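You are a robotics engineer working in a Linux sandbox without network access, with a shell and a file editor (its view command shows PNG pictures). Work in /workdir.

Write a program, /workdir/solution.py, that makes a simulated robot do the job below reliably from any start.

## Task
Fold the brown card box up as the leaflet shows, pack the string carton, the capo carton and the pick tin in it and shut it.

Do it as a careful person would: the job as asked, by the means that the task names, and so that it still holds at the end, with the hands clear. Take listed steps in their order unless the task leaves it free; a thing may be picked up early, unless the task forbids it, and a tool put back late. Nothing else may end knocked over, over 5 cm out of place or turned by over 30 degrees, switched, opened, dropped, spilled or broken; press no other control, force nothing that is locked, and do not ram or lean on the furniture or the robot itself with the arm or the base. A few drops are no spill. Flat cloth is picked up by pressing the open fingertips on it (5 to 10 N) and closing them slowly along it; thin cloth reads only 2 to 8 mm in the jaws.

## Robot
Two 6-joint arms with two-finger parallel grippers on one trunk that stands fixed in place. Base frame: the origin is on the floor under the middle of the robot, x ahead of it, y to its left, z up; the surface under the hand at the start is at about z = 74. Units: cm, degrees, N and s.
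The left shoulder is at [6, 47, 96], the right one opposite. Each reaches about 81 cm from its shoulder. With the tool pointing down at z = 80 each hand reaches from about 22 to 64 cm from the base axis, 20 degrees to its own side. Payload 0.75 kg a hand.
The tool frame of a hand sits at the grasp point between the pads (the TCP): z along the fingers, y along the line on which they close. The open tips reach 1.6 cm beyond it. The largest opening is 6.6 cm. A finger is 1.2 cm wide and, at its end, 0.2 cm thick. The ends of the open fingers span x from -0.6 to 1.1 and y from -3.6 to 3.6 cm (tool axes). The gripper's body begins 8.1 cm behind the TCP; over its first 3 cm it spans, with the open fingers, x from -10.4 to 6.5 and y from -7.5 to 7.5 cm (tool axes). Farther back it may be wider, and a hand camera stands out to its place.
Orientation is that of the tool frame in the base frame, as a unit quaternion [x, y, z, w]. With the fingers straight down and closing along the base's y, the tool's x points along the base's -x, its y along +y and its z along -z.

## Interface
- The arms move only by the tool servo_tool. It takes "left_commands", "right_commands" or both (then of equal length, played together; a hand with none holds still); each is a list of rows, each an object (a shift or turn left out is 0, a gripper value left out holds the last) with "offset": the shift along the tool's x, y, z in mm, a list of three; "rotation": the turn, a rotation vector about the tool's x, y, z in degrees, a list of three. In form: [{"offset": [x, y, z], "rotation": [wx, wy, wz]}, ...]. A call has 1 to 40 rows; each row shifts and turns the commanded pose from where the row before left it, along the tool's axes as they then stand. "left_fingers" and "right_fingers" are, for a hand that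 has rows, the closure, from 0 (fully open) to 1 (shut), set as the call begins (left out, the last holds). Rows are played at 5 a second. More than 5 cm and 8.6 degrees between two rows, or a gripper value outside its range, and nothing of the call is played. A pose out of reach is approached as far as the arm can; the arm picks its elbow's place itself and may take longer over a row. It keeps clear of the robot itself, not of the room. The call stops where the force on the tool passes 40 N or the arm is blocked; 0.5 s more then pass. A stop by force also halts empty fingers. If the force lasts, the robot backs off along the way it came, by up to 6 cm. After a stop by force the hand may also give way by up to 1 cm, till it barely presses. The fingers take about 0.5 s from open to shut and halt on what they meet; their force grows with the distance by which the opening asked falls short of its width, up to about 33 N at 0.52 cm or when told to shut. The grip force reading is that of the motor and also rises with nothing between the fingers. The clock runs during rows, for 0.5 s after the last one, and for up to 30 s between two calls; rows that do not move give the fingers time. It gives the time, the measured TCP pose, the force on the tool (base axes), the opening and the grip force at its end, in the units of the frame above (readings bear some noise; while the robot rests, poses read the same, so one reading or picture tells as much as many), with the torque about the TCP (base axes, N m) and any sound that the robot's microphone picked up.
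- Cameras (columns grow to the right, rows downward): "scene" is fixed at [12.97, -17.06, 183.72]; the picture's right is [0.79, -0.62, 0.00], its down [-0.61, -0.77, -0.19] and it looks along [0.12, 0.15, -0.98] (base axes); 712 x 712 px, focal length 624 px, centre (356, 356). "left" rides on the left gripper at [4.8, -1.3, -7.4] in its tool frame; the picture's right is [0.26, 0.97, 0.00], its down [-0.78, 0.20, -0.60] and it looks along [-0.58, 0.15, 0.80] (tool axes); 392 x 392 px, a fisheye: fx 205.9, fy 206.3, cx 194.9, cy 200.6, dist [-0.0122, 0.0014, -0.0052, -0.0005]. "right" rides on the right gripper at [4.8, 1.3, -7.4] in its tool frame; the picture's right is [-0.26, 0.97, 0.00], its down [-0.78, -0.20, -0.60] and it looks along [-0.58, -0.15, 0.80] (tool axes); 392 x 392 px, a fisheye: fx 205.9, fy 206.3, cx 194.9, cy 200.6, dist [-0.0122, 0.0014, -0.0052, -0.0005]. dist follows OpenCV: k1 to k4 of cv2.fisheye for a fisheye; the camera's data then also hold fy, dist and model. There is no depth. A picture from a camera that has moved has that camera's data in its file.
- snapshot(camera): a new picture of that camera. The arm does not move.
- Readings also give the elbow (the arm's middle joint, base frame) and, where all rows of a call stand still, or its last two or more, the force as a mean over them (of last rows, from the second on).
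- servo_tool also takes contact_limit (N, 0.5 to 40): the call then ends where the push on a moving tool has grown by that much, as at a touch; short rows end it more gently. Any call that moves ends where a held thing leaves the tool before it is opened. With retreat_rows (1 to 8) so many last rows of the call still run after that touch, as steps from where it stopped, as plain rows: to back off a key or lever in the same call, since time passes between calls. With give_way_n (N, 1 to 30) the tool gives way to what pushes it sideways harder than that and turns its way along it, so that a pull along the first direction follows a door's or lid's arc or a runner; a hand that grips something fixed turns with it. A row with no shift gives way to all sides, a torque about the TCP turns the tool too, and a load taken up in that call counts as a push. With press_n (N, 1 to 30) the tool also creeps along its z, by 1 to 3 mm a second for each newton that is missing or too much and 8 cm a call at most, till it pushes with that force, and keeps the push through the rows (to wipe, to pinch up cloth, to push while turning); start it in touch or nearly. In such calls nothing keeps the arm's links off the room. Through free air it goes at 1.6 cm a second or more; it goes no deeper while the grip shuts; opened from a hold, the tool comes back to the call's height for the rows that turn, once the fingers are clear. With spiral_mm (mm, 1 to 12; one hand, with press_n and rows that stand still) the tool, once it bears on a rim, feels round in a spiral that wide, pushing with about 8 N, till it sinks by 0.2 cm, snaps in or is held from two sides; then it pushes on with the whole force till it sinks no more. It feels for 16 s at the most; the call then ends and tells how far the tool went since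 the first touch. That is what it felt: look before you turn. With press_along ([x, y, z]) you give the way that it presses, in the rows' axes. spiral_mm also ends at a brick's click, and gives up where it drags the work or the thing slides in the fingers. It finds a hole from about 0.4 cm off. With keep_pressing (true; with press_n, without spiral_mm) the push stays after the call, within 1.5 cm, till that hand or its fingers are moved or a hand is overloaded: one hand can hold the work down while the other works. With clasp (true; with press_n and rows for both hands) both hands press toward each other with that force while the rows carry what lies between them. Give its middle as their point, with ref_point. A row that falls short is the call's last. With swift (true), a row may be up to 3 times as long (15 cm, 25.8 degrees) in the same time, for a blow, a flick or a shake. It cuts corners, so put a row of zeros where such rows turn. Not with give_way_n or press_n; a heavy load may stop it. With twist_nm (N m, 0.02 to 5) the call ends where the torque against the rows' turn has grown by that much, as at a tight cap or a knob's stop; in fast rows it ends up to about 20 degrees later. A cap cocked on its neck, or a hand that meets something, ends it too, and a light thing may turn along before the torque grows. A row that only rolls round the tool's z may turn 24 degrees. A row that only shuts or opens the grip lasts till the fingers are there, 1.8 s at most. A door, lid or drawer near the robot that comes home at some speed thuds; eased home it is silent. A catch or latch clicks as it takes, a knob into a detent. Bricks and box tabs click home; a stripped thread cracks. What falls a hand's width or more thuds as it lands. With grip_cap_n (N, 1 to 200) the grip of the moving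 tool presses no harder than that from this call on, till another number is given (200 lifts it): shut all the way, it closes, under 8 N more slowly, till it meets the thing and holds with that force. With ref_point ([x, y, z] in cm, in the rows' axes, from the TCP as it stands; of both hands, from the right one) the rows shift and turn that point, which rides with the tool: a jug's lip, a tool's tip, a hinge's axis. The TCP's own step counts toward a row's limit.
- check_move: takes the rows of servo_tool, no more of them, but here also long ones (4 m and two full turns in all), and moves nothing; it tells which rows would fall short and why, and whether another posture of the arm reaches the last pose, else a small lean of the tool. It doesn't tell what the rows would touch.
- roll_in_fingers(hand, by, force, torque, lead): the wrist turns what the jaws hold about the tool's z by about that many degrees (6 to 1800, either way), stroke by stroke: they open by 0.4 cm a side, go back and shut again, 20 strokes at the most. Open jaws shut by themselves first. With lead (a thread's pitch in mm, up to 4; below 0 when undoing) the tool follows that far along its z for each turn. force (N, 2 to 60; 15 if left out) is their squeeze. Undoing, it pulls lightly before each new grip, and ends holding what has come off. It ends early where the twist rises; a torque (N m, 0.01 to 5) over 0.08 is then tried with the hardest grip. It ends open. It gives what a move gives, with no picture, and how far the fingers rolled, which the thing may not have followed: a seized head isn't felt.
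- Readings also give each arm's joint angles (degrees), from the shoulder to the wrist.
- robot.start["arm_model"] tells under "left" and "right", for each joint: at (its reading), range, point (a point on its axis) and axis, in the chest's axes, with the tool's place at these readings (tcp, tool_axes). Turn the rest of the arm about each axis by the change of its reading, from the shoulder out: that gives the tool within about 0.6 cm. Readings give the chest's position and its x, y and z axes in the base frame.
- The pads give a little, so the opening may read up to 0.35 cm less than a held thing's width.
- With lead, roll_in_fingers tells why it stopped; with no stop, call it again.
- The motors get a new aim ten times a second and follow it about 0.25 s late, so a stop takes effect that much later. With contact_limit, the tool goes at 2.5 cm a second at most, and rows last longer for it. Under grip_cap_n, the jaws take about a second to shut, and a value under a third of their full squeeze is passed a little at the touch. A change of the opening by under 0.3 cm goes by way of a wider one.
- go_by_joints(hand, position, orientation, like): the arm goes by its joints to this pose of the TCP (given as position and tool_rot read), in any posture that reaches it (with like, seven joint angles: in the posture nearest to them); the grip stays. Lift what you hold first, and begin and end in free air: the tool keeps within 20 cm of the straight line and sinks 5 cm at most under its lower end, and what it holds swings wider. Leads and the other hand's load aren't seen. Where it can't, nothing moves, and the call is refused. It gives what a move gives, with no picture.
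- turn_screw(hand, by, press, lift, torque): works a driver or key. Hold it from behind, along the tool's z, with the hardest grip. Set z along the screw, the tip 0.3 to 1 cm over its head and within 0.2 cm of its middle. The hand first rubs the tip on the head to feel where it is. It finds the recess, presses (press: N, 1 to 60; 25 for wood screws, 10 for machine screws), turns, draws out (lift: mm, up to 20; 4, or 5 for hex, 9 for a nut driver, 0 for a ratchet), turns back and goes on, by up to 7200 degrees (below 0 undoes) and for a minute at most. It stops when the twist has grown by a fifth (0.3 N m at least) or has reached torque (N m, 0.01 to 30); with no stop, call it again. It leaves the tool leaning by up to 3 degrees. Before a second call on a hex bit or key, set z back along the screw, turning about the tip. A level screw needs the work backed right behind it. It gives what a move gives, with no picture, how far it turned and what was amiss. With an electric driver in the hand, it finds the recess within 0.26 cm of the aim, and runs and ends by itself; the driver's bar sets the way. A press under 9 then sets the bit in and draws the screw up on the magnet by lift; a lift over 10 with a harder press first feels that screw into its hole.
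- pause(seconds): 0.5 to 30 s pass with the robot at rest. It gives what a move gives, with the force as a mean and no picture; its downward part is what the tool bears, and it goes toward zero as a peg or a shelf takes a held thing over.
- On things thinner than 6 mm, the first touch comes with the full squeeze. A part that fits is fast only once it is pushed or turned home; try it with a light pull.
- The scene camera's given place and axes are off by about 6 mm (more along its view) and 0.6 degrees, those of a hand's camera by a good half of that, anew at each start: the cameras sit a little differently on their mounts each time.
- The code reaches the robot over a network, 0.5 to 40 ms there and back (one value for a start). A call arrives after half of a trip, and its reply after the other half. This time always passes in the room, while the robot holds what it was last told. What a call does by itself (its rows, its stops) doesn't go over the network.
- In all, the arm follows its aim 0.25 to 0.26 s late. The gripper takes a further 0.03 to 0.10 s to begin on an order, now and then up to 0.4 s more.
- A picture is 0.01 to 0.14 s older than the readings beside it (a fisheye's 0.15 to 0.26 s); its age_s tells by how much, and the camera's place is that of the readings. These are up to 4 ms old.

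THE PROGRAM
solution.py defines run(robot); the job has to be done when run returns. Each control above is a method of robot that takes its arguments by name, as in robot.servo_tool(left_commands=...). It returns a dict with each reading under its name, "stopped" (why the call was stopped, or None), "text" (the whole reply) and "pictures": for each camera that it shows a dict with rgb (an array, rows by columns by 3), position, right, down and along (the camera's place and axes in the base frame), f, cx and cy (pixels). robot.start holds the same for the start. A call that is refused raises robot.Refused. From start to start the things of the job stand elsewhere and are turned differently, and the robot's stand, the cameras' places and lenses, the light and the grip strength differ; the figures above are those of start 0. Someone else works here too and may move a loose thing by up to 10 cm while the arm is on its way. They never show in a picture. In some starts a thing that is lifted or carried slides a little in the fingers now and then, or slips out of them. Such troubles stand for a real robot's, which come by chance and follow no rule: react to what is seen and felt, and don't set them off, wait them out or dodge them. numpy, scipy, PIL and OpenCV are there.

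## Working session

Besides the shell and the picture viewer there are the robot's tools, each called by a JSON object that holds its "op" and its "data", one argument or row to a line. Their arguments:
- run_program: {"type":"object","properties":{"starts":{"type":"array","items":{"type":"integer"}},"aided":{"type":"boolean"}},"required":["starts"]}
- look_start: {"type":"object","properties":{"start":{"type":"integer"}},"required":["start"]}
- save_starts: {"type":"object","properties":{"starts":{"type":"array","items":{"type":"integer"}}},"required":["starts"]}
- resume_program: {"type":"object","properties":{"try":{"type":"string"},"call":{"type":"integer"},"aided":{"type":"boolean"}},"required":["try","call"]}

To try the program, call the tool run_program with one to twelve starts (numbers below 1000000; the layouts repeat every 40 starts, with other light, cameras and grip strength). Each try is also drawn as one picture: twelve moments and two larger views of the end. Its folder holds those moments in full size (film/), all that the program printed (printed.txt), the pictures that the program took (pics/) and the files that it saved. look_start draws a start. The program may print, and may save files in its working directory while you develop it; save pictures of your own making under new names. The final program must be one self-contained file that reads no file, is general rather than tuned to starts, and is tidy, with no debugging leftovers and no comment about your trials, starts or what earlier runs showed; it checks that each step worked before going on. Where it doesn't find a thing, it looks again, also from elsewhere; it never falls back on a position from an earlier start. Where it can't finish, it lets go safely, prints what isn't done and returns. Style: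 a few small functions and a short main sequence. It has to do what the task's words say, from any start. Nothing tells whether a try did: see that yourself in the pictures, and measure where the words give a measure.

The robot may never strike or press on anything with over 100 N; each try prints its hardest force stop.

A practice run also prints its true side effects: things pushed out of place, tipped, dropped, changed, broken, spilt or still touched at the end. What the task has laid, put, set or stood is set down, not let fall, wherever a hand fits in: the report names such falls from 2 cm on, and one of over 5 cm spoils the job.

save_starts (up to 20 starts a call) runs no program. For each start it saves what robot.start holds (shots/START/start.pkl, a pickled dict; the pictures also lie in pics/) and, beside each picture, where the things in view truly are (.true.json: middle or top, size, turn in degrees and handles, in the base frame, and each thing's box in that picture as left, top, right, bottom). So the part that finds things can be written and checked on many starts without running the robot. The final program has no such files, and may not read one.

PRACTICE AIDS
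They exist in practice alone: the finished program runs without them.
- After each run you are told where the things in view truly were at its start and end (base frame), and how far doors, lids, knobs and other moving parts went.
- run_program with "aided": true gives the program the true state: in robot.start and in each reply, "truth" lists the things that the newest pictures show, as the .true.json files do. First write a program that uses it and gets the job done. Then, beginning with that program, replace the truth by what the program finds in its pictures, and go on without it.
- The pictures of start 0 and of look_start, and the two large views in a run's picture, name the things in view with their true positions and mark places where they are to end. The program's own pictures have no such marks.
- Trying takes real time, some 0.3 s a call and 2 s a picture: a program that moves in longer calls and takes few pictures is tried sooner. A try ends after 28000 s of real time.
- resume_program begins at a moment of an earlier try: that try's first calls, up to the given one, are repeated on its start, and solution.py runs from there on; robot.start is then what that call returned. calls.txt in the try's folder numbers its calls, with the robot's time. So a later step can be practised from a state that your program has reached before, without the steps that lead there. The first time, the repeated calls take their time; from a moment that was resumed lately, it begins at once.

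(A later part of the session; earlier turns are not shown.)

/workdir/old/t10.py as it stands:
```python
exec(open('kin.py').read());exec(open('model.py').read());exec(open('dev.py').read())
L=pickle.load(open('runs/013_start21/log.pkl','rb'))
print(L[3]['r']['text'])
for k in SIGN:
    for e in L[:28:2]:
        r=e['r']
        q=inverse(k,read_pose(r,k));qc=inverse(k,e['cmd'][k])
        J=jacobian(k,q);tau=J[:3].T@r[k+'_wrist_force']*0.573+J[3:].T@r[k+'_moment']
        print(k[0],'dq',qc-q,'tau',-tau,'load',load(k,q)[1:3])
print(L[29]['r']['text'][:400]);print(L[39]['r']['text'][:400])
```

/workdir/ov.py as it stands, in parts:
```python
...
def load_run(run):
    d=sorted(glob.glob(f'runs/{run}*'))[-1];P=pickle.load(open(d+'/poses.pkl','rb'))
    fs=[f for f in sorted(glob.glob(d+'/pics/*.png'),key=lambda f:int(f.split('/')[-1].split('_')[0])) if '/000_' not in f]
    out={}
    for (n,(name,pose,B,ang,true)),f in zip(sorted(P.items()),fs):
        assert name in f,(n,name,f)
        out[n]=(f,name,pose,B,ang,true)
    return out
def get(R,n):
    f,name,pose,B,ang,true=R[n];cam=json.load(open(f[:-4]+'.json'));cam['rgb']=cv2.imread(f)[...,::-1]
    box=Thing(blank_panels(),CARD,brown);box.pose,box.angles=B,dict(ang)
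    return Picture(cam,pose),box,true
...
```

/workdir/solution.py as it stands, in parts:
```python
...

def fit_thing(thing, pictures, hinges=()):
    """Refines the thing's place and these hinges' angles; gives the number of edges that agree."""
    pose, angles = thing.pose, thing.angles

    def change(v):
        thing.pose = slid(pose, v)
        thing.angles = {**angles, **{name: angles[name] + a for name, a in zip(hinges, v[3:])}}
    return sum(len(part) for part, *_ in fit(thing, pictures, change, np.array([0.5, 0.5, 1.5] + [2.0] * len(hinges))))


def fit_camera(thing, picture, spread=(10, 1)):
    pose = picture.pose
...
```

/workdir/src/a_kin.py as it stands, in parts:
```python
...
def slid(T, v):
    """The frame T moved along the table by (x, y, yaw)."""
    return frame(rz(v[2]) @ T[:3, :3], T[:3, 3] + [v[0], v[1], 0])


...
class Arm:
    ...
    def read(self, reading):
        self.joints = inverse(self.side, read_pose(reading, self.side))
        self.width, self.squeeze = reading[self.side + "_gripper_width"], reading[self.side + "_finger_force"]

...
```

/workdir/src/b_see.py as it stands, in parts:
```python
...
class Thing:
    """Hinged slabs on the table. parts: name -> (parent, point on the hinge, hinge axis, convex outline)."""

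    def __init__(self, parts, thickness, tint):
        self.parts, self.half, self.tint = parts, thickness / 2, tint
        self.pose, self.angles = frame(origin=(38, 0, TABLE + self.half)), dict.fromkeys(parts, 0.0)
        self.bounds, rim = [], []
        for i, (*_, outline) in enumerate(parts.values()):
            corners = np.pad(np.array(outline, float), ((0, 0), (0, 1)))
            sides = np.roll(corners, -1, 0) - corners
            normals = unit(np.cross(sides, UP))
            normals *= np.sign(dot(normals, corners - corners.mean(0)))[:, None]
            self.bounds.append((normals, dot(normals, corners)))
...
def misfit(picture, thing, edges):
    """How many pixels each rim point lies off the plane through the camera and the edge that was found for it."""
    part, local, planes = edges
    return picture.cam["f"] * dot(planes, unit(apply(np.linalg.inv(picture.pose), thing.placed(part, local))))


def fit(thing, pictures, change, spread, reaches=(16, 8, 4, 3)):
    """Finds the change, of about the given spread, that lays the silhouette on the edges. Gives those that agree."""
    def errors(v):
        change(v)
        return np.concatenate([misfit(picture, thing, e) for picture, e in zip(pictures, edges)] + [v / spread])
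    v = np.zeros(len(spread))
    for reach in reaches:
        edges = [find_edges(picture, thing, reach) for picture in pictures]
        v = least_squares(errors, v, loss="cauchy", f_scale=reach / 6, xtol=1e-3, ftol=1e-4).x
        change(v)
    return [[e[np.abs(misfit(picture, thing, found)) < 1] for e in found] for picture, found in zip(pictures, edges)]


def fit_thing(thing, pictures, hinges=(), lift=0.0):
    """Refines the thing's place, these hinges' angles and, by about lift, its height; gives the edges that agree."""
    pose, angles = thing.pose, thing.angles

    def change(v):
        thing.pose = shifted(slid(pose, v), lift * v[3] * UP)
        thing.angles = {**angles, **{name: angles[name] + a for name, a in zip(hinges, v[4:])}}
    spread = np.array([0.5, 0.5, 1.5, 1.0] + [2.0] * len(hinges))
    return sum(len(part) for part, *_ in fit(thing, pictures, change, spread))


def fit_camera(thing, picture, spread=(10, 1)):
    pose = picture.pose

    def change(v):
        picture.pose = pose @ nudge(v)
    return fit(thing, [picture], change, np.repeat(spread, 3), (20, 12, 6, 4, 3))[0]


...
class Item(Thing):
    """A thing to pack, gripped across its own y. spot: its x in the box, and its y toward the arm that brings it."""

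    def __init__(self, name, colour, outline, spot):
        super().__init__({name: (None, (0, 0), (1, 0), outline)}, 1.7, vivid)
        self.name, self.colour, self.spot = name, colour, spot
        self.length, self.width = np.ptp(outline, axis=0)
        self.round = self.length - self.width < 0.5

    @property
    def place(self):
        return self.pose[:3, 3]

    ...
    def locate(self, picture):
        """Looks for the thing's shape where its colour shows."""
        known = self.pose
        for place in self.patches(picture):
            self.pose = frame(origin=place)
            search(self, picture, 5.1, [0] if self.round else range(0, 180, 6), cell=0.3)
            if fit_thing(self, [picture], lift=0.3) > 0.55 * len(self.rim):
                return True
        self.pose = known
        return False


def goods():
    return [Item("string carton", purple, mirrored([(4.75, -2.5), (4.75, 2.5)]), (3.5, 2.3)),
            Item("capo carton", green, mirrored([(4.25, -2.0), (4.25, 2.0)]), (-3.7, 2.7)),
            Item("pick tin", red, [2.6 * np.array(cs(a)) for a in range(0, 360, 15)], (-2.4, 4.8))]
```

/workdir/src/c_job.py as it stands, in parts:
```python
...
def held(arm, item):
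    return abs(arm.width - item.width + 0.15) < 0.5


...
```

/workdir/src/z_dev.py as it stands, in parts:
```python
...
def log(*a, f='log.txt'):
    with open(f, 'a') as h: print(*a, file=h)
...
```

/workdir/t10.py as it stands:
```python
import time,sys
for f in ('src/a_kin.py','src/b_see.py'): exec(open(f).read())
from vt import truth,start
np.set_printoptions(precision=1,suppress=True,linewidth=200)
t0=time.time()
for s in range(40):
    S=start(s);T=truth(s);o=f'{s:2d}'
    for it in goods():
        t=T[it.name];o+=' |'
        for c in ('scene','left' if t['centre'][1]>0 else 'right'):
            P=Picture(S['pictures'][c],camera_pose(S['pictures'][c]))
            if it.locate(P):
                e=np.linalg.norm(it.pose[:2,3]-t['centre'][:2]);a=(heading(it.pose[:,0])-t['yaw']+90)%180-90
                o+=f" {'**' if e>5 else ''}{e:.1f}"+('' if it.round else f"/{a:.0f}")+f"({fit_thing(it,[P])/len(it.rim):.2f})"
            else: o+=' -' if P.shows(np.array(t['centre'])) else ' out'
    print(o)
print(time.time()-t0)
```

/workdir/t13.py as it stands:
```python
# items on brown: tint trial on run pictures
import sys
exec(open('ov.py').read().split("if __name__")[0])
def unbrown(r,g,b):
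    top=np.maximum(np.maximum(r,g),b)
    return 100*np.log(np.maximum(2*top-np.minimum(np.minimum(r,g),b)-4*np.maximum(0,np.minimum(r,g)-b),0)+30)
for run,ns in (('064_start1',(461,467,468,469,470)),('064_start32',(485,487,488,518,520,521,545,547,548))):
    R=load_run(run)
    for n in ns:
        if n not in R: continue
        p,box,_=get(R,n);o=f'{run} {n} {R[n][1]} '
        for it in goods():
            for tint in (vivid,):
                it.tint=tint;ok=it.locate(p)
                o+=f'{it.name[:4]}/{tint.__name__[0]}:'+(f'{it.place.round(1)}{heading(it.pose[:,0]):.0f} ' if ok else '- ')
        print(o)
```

```bash
cd /workdir; python3 - <<'E'
s=open('/workdir/src/b_see.py').read()
s=s.replace("fit_thing(self, [picture], lift=0.3) > 0.55 * len(self.rim)","fit_thing(self, [picture]) > 0.62 * len(self.rim)")
old=s[s.index("def fit_thing"):s.index("def fit_camera")]
new='''def fit_thing(thing, pictures, hinges=()):
    """Refines the thing's place and these hinges' angles; gives the number of edges that agree."""
    pose, angles = thing.pose, thing.angles

    def change(v):
        thing.pose = slid(pose, v)
        thing.angles = {**angles, **{name: angles[name] + a for name, a in zip(hinges, v[3:])}}
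    return sum(len(part) for part, *_ in fit(thing, pictures, change, np.array([0.5, 0.5, 1.5] + [2.0] * len(hinges))))


'''
s=s.replace(old,new)
s=s.replace("    return [[e[np.abs(misfit(picture, thing, found)) < 1] for e in found] for picture, found in zip(pictures, edges)]","    return [[e[np.abs(misfit(picture, thing, found)) < thing.blur] for e in found] for picture, found in zip(pictures, edges)]")
s=s.replace('''convex outline)."""

''','''convex outline)."""
    blur = 1.0

''',1)
s=s.replace('''toward the arm that brings it."""

''','''toward the arm that brings it."""
    blur = 1.8

''',1)
open('/workdir/src/b_see.py','w').write(s)
E
python3 t13.py; python3 t10.py | sed -E 's/\(0([0-9.]+)\)/(\1)/g; s/\/-?[0-9]+//g' | paste - - | expand -t 76
```

```text
064_start1 461 right stri/v:- capo/v:- pick/v:- 
064_start1 468 scene stri/v:[35.6 -2.5 74.8]6 capo/v:[ 63.1 -31.3  74.8]103 pick/v:- 
064_start1 469 left stri/v:[35.7 -3.9 74.8]8 capo/v:- pick/v:[39.  40.9 74.8]-0 
064_start32 485 right stri/v:[35.3 -2.7 74.8]6 capo/v:- pick/v:- 
064_start32 487 scene stri/v:- capo/v:[ 50.9 -41.5  74.8]-1 pick/v:[30.4 34.4 74.8]0 
064_start32 488 left stri/v:- capo/v:- pick/v:[30.4 34.3 74.8]0 
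064_start32 518 right stri/v:[34.8 -0.4 74.8]7 capo/v:- pick/v:- 
064_start32 520 scene stri/v:- capo/v:[34.8  3.3 74.8]6 pick/v:[30.4 34.4 74.8]-0 
064_start32 521 left stri/v:- capo/v:[35.4  2.5 74.8]7 pick/v:- 
064_start32 545 left stri/v:- capo/v:- pick/v:- 
064_start32 547 scene stri/v:- capo/v:[35.3  2.3 74.8]5 pick/v:[43.2  4.3 74.8]0 
064_start32 548 left stri/v:- capo/v:- pick/v:[43.3  3.5 74.8]-0 
 0 | 0.2(1.00) 3.5(.79) | 0.2(.64) - | 0.5(1.00) 3.8(.92)                    1 | 1.0(.90) - | 1.1(.80) 1.3(.98) | 1.7(1.00) -
 2 | 0.9(.88) 0.3(1.00) | - 1.6(.88) | 1.0(1.00) -                           3 | - **5.2(.57) | - - | 0.8(1.00) 2.1(1.00)
 4 | 2.6(.66) - | 2.1(.92) 3.1(.98) | - 1.4(1.00)                            5 | 0.8(.66) 1.8(1.00) | 0.9(.94) - | 1.3(1.00) 1.2(1.00)
 6 | - 1.1(.81) | - 1.0(.94) | 1.1(.96) 0.1(1.00)                            7 | 0.7(.59) 1.1(.81) | - 0.2(.68) | 0.9(.88) 4.8(1.00)
 8 | 1.1(1.00) - | 1.2(1.00) 2.9(.96) | 2.2(.92) 1.9(1.00)                   9 | 2.2(.64) 2.3(.79) | 2.2(.62) 0.9(.98) | - -
10 | 0.9(.84) - | 0.5(.64) 1.2(.86) | 0.6(1.00) 2.5(1.00)                   11 | 1.7(.88) - | 1.6(.64) - | - 1.1(.92)
12 | 1.6(1.00) 0.9(1.00) | 1.8(.62) 1.8(.90) | 1.8(1.00) 2.7(1.00)          13 | - - | - 4.4(.64) | 0.8(1.00) 1.2(1.00)
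14 | 1.6(.98) 2.1(1.00) | 1.4(.92) 1.7(1.00) | 0.9(.79) 1.8(1.00)           15 | - - | - - | 0.2(.96) 1.6(1.00)
16 | - - | 0.6(.82) - | 0.9(1.00) -                                         17 | 1.3(.64) 1.9(.95) | 1.6(.68) 0.7(.82) | 1.2(.96) 4.1(.67)
18 | - - | - 1.1(.66) | 1.8(.88) 4.2(.83)                                   19 | 1.1(.98) 1.3(.66) | 1.1(.72) - | 1.7(1.00) 3.5(1.00)
20 | 1.1(.76) - | 1.4(.78) 1.9(.82) | - 3.2(1.00)                           21 | 0.8(.69) - | 1.1(.98) 0.8(.82) | 4.1(1.00) 1.4(1.00)
22 | 1.7(.74) - | 1.9(.88) 2.4(.72) | 1.9(1.00) **5.1(.83)                  23 | 0.9(.81) - | 0.6(.68) - | 1.0(1.00) 1.9(1.00)
24 | 1.2(1.00) - | 1.0(1.00) 3.7(.70) | - 2.9(1.00)                         25 | 2.3(.79) 2.0(1.00) | 1.5(.64) - | 0.7(.83) 4.7(.71)
26 | - - | 0.8(.78) 1.7(1.00) | - 2.3(.58)                                  27 | - 1.3(.67) | 1.2(.64) - | 0.8(1.00) 0.2(1.00)
28 | 1.1(.62) - | - 1.3(.64) | 0.3(1.00) 1.7(1.00)                          29 | 1.1(1.00) 3.3(1.00) | 1.6(.80) **14.8(.72) | 1.5(.79) 0.5(.96)
30 | 1.0(.91) 1.5(.76) | 1.0(1.00) 1.3(1.00) | 0.9(1.00) 1.3(1.00)          31 | 1.4(.72) 3.0(.79) | - - | 0.9(1.00) 0.7(.79)
32 | 1.5(1.00) - | 2.1(.90) 1.5(.82) | 2.2(1.00) 0.2(1.00)                  33 | 1.3(.67) 1.5(1.00) | 1.1(.82) 2.3(.80) | 1.5(1.00) -
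34 | - 1.5(.88) | - 3.4(.76) | 2.1(1.00) 1.0(1.00)                          35 | 2.4(.79) 2.1(.81) | - - | 1.5(1.00) -
36 | 1.0(.83) 2.4(.81) | - - | 0.6(.96) 2.5(1.00)                           37 | 1.4(.83) 1.9(1.00) | - - | - -
38 | 1.5(.66) 2.4(.62) | - - | 1.4(1.00) -                                  39 | - 1.2(.81) | - 1.2(1.00) | 0.5(.79) 0.9(1.00)
48.41007995605469                                                           
```

```bash
cd /workdir; python3 - <<'E'
s=open('/workdir/src/b_see.py').read()
s=s.replace("outline)}, 1.7, vivid)","outline)}, 1.85, vivid)").replace("(4.75, -2.5), (4.75, 2.5)","(4.85, -2.57), (4.85, 2.57)").replace("(4.25, -2.0), (4.25, 2.0)","(4.33, -2.05), (4.33, 2.05)").replace("[2.6 * np.array","[2.67 * np.array").replace("blur = 1.8","blur = 1.5").replace("> 0.62 * len","> 0.6 * len")
open('/workdir/src/b_see.py','w').write(s)
s=open('/workdir/src/c_job.py').read()
s=s.replace("abs(arm.width - item.width + 0.15) < 0.5","abs(arm.width - item.width + 0.25) < 0.5")
open('/workdir/src/c_job.py','w').write(s)
E
python3 t13.py; cat > t15.py <<'E'
import sys
exec(open('ov.py').read().split("if __name__")[0])
import re
for run in sys.argv[1:]:
    R=load_run(run);d=sorted(glob.glob(f'runs/{run}*'))[-1]
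    for l in open(d+'/log.txt'):
        m=re.match(r'(\d+) locate (\w+ \w+) (\w+) (\w+)',l)
        if m:
            p,box,_=get(R,int(m[1]));it=[i for i in goods() if i.name==m[2]][0];ok=it.locate(p)
            print(m[1],m[2][:4],m[3],m[4],'->',ok,(f'{it.place[:2]} {fit_thing(it,[p])/len(it.rim):.2f}' if ok else ''),l.strip()[m.end():m.end()+22])
E
python3 t15.py 064_start1 064_start32
```

```text
064_start1 461 right stri/v:[35.5 -2.3 74.9]7 capo/v:- pick/v:- 
064_start1 468 scene stri/v:[35.7 -2.5 74.9]6 capo/v:[ 63.  -31.2  74.9]102 pick/v:- 
064_start1 469 left stri/v:[35.8 -3.9 74.9]7 capo/v:- pick/v:[38.9 40.9 74.9]-0 
064_start32 485 right stri/v:[35.3 -2.6 74.9]6 capo/v:- pick/v:- 
064_start32 487 scene stri/v:[35.3 -2.2 74.9]5 capo/v:[ 51.  -41.5  74.9]-0 pick/v:[30.3 34.2 74.9]-0 
064_start32 488 left stri/v:[35.6 -4.3 74.9]6 capo/v:- pick/v:[30.4 34.3 74.9]-0 
064_start32 518 right stri/v:[34.9 -0.3 74.9]7 capo/v:[35.2  3.4 74.9]6 pick/v:- 
064_start32 520 scene stri/v:- capo/v:[34.9  3.4 74.9]6 pick/v:[30.4 34.2 74.9]0 
064_start32 521 left stri/v:- capo/v:[35.5  2.5 74.9]7 pick/v:- 
064_start32 545 left stri/v:- capo/v:- pick/v:[43.4  4.  74.9]-0 
064_start32 547 scene stri/v:- capo/v:[35.4  2.4 74.9]6 pick/v:- 
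064_start32 548 left stri/v:- capo/v:- pick/v:- 
53 stri scene False -> False  
54 stri left False -> False  
55 stri right False -> False  
57 stri scene False -> False  
58 stri left False -> False  
59 stri right True -> True [ 35.01 -42.19] 1.00  [ 35.05 -42.17  74.85
61 capo scene True -> True [ 63.02 -31.14] 0.66  [ 63.11 -31.25  74.85
61 pick scene False -> False  
62 pick left True -> True [44.7  35.65] 0.92  [44.81 35.67 74.85] 0
64 pick left True -> True [44.75 35.74] 0.92  [44.84 35.74 74.85] 0
446 stri scene False -> False  
447 stri left False -> False  
448 stri right True -> False   [ 35.31 -42.63  74.85
450 stri right True -> True [ 35.12 -42.23] 0.62  [ 35.05 -42.15  74.85
468 stri scene True -> True [35.71 -2.52] 0.93  [35.65 -2.54 74.85] 6
471 stri right True -> True [35.49 -2.38] 0.97  [35.44 -2.33 74.85] 7
488 stri scene True -> True [35.68 -2.4 ] 0.91  [35.62 -2.4  74.85] 6
491 stri right True -> True [35.48 -2.24] 0.98  [35.4  -2.2  74.85] 6
509 stri scene True -> True [36.06 -2.66] 0.95  [35.99 -2.67 74.85] 6
512 stri right True -> True [35.87 -2.48] 0.97  [35.79 -2.44 74.85] 7
532 stri scene True -> True [35.63 -2.67] 0.95  [35.68 -2.67 74.85] 6
535 stri right True -> True [35.53 -2.47] 0.98  [35.46 -2.44 74.85] 7
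53 stri scene True -> False   [ 35.77 -41.38  74.85
53 capo scene True -> True [ 50.12 -27.99] 0.82  [ 50.15 -27.84  74.85
53 pick scene True -> True [30.32 34.19] 1.00  [30.37 34.35 74.85] 0
56 capo right True -> True [ 50.26 -27.7 ] 0.84  [ 50.21 -27.66  74.85
473 stri scene True -> False   [ 35.77 -41.39  74.85
475 stri right True -> True [ 35.91 -41.18] 0.78  [ 35.88 -41.11  74.85
487 capo scene True -> True [ 50.97 -41.46] 0.78  [ 50.91 -41.48  74.85
490 capo right True -> True [ 50.93 -41.2 ] 0.94  [ 50.9  -41.2   74.85
505 capo scene True -> True [ 45.26 -35.53] 0.80  [ 45.19 -35.54  74.85
508 capo right True -> True [ 45.29 -35.36] 0.86  [ 45.24 -35.4   74.85
532 pick scene True -> True [30.35 34.17] 1.00  [30.37 34.36 74.85] 0
534 pick left True -> True [30.16 34.48] 0.75  [30.3  34.49 74.85] 0
```

```bash
cd /workdir && wc -l src/*.py && cat src/b_see.py
```

```text
  324 src/a_kin.py
  254 src/b_see.py
  732 src/c_job.py
  110 src/z_dev.py
 1420 total


# ---------------------------------------------------------------- seeing

class Picture:
    def __init__(self, cam, pose):
        self.cam, self.pose, self.tinted = cam, pose, {}
        self.rgb = cv2.GaussianBlur(cam["rgb"].astype(np.float32), (0, 0), 0.7)
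        self.fisheye = cam.get("model") == "fisheye"

    @property
    def eye(self):
        return self.pose[:3, 3]

    def pixels(self, points):
        cam, (x, y, z) = self.cam, np.moveaxis(apply(np.linalg.inv(self.pose), points), -1, 0)
        if self.fisheye:
            r = np.hypot(x, y) + 1e-9
            t = np.minimum(np.arctan2(r, z), 1.4)
            scale = t * np.polyval([*cam["dist"][::-1], 1], t * t) / r
        else:
            scale = 1 / np.maximum(z, 1)
        return np.stack([cam["cx"] + cam["f"] * scale * x, cam["cy"] + cam.get("fy", cam["f"]) * scale * y], -1)

    def shows(self, points):
        uv, size = self.pixels(points), np.array(self.rgb.shape[1::-1])
        inside = ((uv > 3) & (uv < size - 4)).all(-1)
        return inside & (np.linalg.norm(uv / size - 0.5, axis=-1) < 0.53) if self.fisheye else inside

    def sample(self, tint, points):
        if tint not in self.tinted:
            self.tinted[tint] = np.float32(tint(*np.moveaxis(self.rgb, -1, 0)))
        return cv2.remap(self.tinted[tint], np.float32(self.pixels(points)), None, cv2.INTER_LINEAR)


def grid(x, y, z):
    return np.stack(np.meshgrid(x, y, [z], indexing="ij"), -1)[:, :, 0]


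class Thing:
    """Hinged slabs on the table. parts: name -> (parent, point on the hinge, hinge axis, convex outline)."""
    blur = 1.0

    def __init__(self, parts, thickness, tint):
        self.parts, self.half, self.tint = parts, thickness / 2, tint
        self.pose, self.angles = frame(origin=(38, 0, TABLE + self.half)), dict.fromkeys(parts, 0.0)
        self.bounds, rim = [], []
        for i, (*_, outline) in enumerate(parts.values()):
            corners = np.pad(np.array(outline, float), ((0, 0), (0, 1)))
            sides = np.roll(corners, -1, 0) - corners
            normals = unit(np.cross(sides, UP))
            normals *= np.sign(dot(normals, corners - corners.mean(0)))[:, None]
            self.bounds.append((normals, dot(normals, corners)))
            for corner, side, normal in zip(corners, sides, normals):
                n = int(np.linalg.norm(side) / 0.5)
                rim += [(i, corner + side * (k + 0.5) / n, normal) for k in range(n)]
        self.part, self.rim, self.normals = map(np.array, zip(*rim))

    def frames(self, **angles):
        """Each part's frame, with the hinges at their known angles or at those given."""
        F, angles = {None: self.pose}, {**self.angles, **angles}
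        for name, (parent, point, axis, _) in self.parts.items():
            R, pivot = turn(angles[name] * np.array([*axis, 0])), np.array([*point, 0])
            F[name] = F[parent] @ frame(R, pivot - R @ pivot)
        return {name: F[name] for name in self.parts}

    def placed(self, part, local):
        T = np.array(list(self.frames().values()))[part]
        return dot(T[:, :3, :3], local[:, None]) + T[:, :3, 3]

    def silhouette(self, eye):
        """The rim points that stand against the table as seen from the eye: part, own place, place, outward way."""
        F = np.array(list(self.frames().values()))
        R, middle = F[self.part, :3, :3], self.placed(self.part, self.rim)
        normal, up, view = dot(R, self.normals[:, None]), R[:, :, 2], eye - middle
        face = -self.half * np.sign(dot(view, normal) * dot(view, up))[:, None]
        points = middle + face * up
        out = unit(np.cross(eye - points, np.cross(up, normal)))
        out *= np.sign(dot(out, 0.5 * normal + face * up))[:, None]
        clear = np.ones(len(points), bool)
        for G, (normals, limits) in zip(np.linalg.inv(F), self.bounds):
            for beside in (0.05, 0.55):
                start, ray = apply(G, eye), (points + beside * out - eye) @ G[:3, :3].T
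                hit = start - ray * (start[2] / ray[:, 2:])
                clear &= (hit @ normals.T > limits).any(1) | (start[2] * ray[:, 2] > 0)
        return self.part[clear], (self.rim + face * UP)[clear], points[clear], out[clear]


def steps_down(picture, thing, reach):
    """Looks across the silhouette for the strongest step down of the thing's tint, within so many pixels."""
    part, local, points, out = thing.silhouette(picture.eye)
    pixel = out * np.linalg.norm(points - picture.eye, axis=1, keepdims=True) / picture.cam["f"]
    offsets = np.arange(-reach, reach + 0.1, 0.25)
    profile = picture.sample(thing.tint, points[:, None] + pixel[:, None] * offsets[:, None])
    drop = profile[:, :-8] - profile[:, 8:]
    edge = points + pixel * offsets[4:-4][drop.argmax(1), None]
    planes = unit(np.cross(np.cross(points - picture.eye, out), edge - picture.eye)) @ picture.pose[:3, :3]
    shown = picture.shows(points) & picture.shows(edge)
    return drop.max(1)[shown], (part[shown], local[shown], planes[shown])


def find_edges(picture, thing, reach):
    drop, edges = steps_down(picture, thing, reach if picture.fisheye else max(3, reach / 2))
    return [e[drop > 15] for e in edges]


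def misfit(picture, thing, edges):
    """How many pixels each rim point lies off the plane through the camera and the edge that was found for it."""
    part, local, planes = edges
    return picture.cam["f"] * dot(planes, unit(apply(np.linalg.inv(picture.pose), thing.placed(part, local))))


def fit(thing, pictures, change, spread, reaches=(16, 8, 4, 3)):
    """Finds the change, of about the given spread, that lays the silhouette on the edges. Gives those that agree."""
    def errors(v):
        change(v)
        return np.concatenate([misfit(picture, thing, e) for picture, e in zip(pictures, edges)] + [v / spread])
    v = np.zeros(len(spread))
    for reach in reaches:
        edges = [find_edges(picture, thing, reach) for picture in pictures]
        v = least_squares(errors, v, loss="cauchy", f_scale=reach / 6, xtol=1e-3, ftol=1e-4).x
        change(v)
    return [[e[np.abs(misfit(picture, thing, found)) < thing.blur] for e in found] for picture, found in zip(pictures, edges)]


def fit_thing(thing, pictures, hinges=()):
    """Refines the thing's place and these hinges' angles; gives the number of edges that agree."""
    pose, angles = thing.pose, thing.angles

    def change(v):
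        thing.pose = slid(pose, v)
        thing.angles = {**angles, **{name: angles[name] + a for name, a in zip(hinges, v[3:])}}
    return sum(len(part) for part, *_ in fit(thing, pictures, change, np.array([0.5, 0.5, 1.5] + [2.0] * len(hinges))))


def fit_camera(thing, picture, spread=(10, 1)):
    pose = picture.pose

    def change(v):
        picture.pose = pose @ nudge(v)
    return fit(thing, [picture], change, np.repeat(spread, 3), (20, 12, 6, 4, 3))[0]


def search(thing, picture, radius, yaws, cell=0.5):
    """Moves the thing to where its silhouette best matches the picture, within a radius and among these turns."""
    start, size, n = thing.pose, int((np.abs(thing.rim).max() + 4) / cell), int(radius / cell)
    span = cell * np.arange(-size - n, size + n + 1)
    table = grid(start[0, 3] + span, start[1, 3] + span, TABLE)
    slope = np.stack(np.gradient(cv2.GaussianBlur(picture.sample(thing.tint, table), (0, 0), 1.2), cell), -1)
    slope *= (cv2.erode(np.uint8(picture.shows(table)), np.ones((7, 7))) / (np.linalg.norm(slope, axis=-1) + 8))[..., None]
    found = []
    for yaw in yaws:
        thing.pose = slid(start, (0, 0, yaw))
        *_, points, out = thing.silhouette(picture.eye)
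        cast = picture.eye + (points - picture.eye) * (TABLE - picture.eye[2]) / (points[:, 2:] - picture.eye[2])
        at = np.round((cast - start[:3, 3])[:, :2] / cell).astype(int)
        kept = np.abs(at).max(1) <= size
        template = np.zeros((2 * size + 1, 2 * size + 1, 2), np.float32)
        np.add.at(template, tuple(at[kept].T + size), -unit(out[kept, :2]))
        score = cv2.matchTemplate(np.float32(slope), template, cv2.TM_CCORR)
        found.append((score.max(), *cell * (np.array(np.unravel_index(score.argmax(), score.shape)) - n), yaw))
    thing.pose = slid(start, max(found)[1:])


def support(thing, pictures):
    return sum(np.sum(np.tanh(steps_down(picture, thing, 3)[0] / 30) - 0.3) for picture in pictures)


# ---------------------------------------------------------------- the things

def mirrored(points):
    return list(points) + [(-x, y) for x, y in points[::-1]]


def blank_panels():
    """The flat blank: x across it, toward the robot once it is placed, and y toward the lid."""
    panels = {"base": (None, (0, 0), (1, 0), mirrored([(9.65, -8.65), (9.65, 8.65)])),
              "front": ("base", (-5, -8.65), (-1, 0), mirrored([(9.78, -13.97), (9.78, -8.65)])),
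              "top": ("front", (0, -13.97), (-1, 0), mirrored([(9.38, -14.62), (9.38, -13.97)])),
              "inner": ("top", (-5, -14.62), (-1, 0), mirrored([(9.1, -19.87), (9.38, -14.62)])),
              "back": ("base", (0, 8.65), (1, 0), mirrored([(9.78, 8.65), (9.78, 13.96)])),
              "lid": ("back", (0, 13.96), (1, 0), mirrored([(9.2, 13.96), (9.2, 30.26)])),
              "flap": ("lid", (0, 30.26), (1, 0), mirrored([(8.8, 30.26), (7.6, 34.75)]))}
    side = [(9.65, -8.31), (15, -8.31), (15, 8.31), (9.65, 8.31)]
    ear = [(10.02, 8.31), (14.82, 8.31), (14.82, 12.35), (13.85, 14.3), (10.02, 14.3)]
    wing = [(9.2, 14.6), (10.8, 15.3), (12.05, 16.55), (13.05, 18.1), (13.78, 19.7), (13.78, 27.8), (9.2, 29.65)]
    for s, where in ((1, "near"), (-1, "far")):
        panels[f"{where} side"] = ("base", (9.65 * s, -5.5), (0, -s), [(x * s, y) for x, y in side])
        panels[f"{where} wing"] = ("lid", (9.2 * s, 25.5), (0, -s), [(x * s, y) for x, y in wing])
        for e, end in ((-1, "front"), (1, "back")):
            panels[f"{where} {end} ear"] = (f"{where} side", (9.65 * s, 8.31 * e), (e, 0), [(x * s, y * e) for x, y in ear])
    return panels


def brown(r, g, b):
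    return 1.25 * r - b


def vivid(r, g, b):
    """High where a colour is bright or strong, but not the card's."""
    top, low = np.maximum(np.maximum(r, g), b), np.minimum(np.minimum(r, g), b)
    return 100 * np.log(np.maximum(2 * top - low - 4 * np.maximum(0, np.minimum(r, g) - b), 0) + 30)


def purple(r, g, b):
    return (b > 1.3 * g + 10) & (r > 1.08 * g)


def green(r, g, b):
    return (g > 1.25 * r + 8) & (g > 0.95 * b)


def red(r, g, b):
    return (r > 1.5 * g + 15) & (r > 1.5 * b) & (g < 1.35 * b + 10)


class Item(Thing):
    """A thing to pack, gripped across its own y. spot: its x in the box, and its y toward the arm that brings it."""
    blur = 1.5

    def __init__(self, name, colour, outline, spot):
        super().__init__({name: (None, (0, 0), (1, 0), outline)}, 1.85, vivid)
        self.name, self.colour, self.spot = name, colour, spot
        self.length, self.width = np.ptp(outline, axis=0)
        self.round = self.length - self.width < 0.5

    @property
    def place(self):
        return self.pose[:3, 3]

    def patches(self, picture, cell=0.5):
        """Places on the table that show the thing's colour, the strongest first."""
        table = grid(np.arange(18, 78, cell), np.arange(-68, 68, cell), TABLE + self.half)
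        share = picture.sample(self.colour, table) * picture.shows(table)
        blob = cv2.GaussianBlur(share, (0, 0), 1.5 / cell) - cv2.GaussianBlur(share, (0, 0), 4 / cell)
        peaks = (blob == cv2.dilate(blob, np.ones((15, 15)))) & (blob > 0.02)
        return table[peaks][np.argsort(-blob[peaks])[:3]]

    def locate(self, picture):
        """Looks for the thing's shape where its colour shows."""
        known = self.pose
        for place in self.patches(picture):
            self.pose = frame(origin=place)
            search(self, picture, 5.1, [0] if self.round else range(0, 180, 6), cell=0.3)
            if fit_thing(self, [picture]) > 0.6 * len(self.rim):
                return True
        self.pose = known
        return False


def goods():
    return [Item("string carton", purple, mirrored([(4.85, -2.57), (4.85, 2.57)]), (3.5, 2.3)),
            Item("capo carton", green, mirrored([(4.33, -2.05), (4.33, 2.05)]), (-3.7, 2.7)),
            Item("pick tin", red, [2.67 * np.array(cs(a)) for a in range(0, 360, 15)], (-2.4, 4.8))]
```

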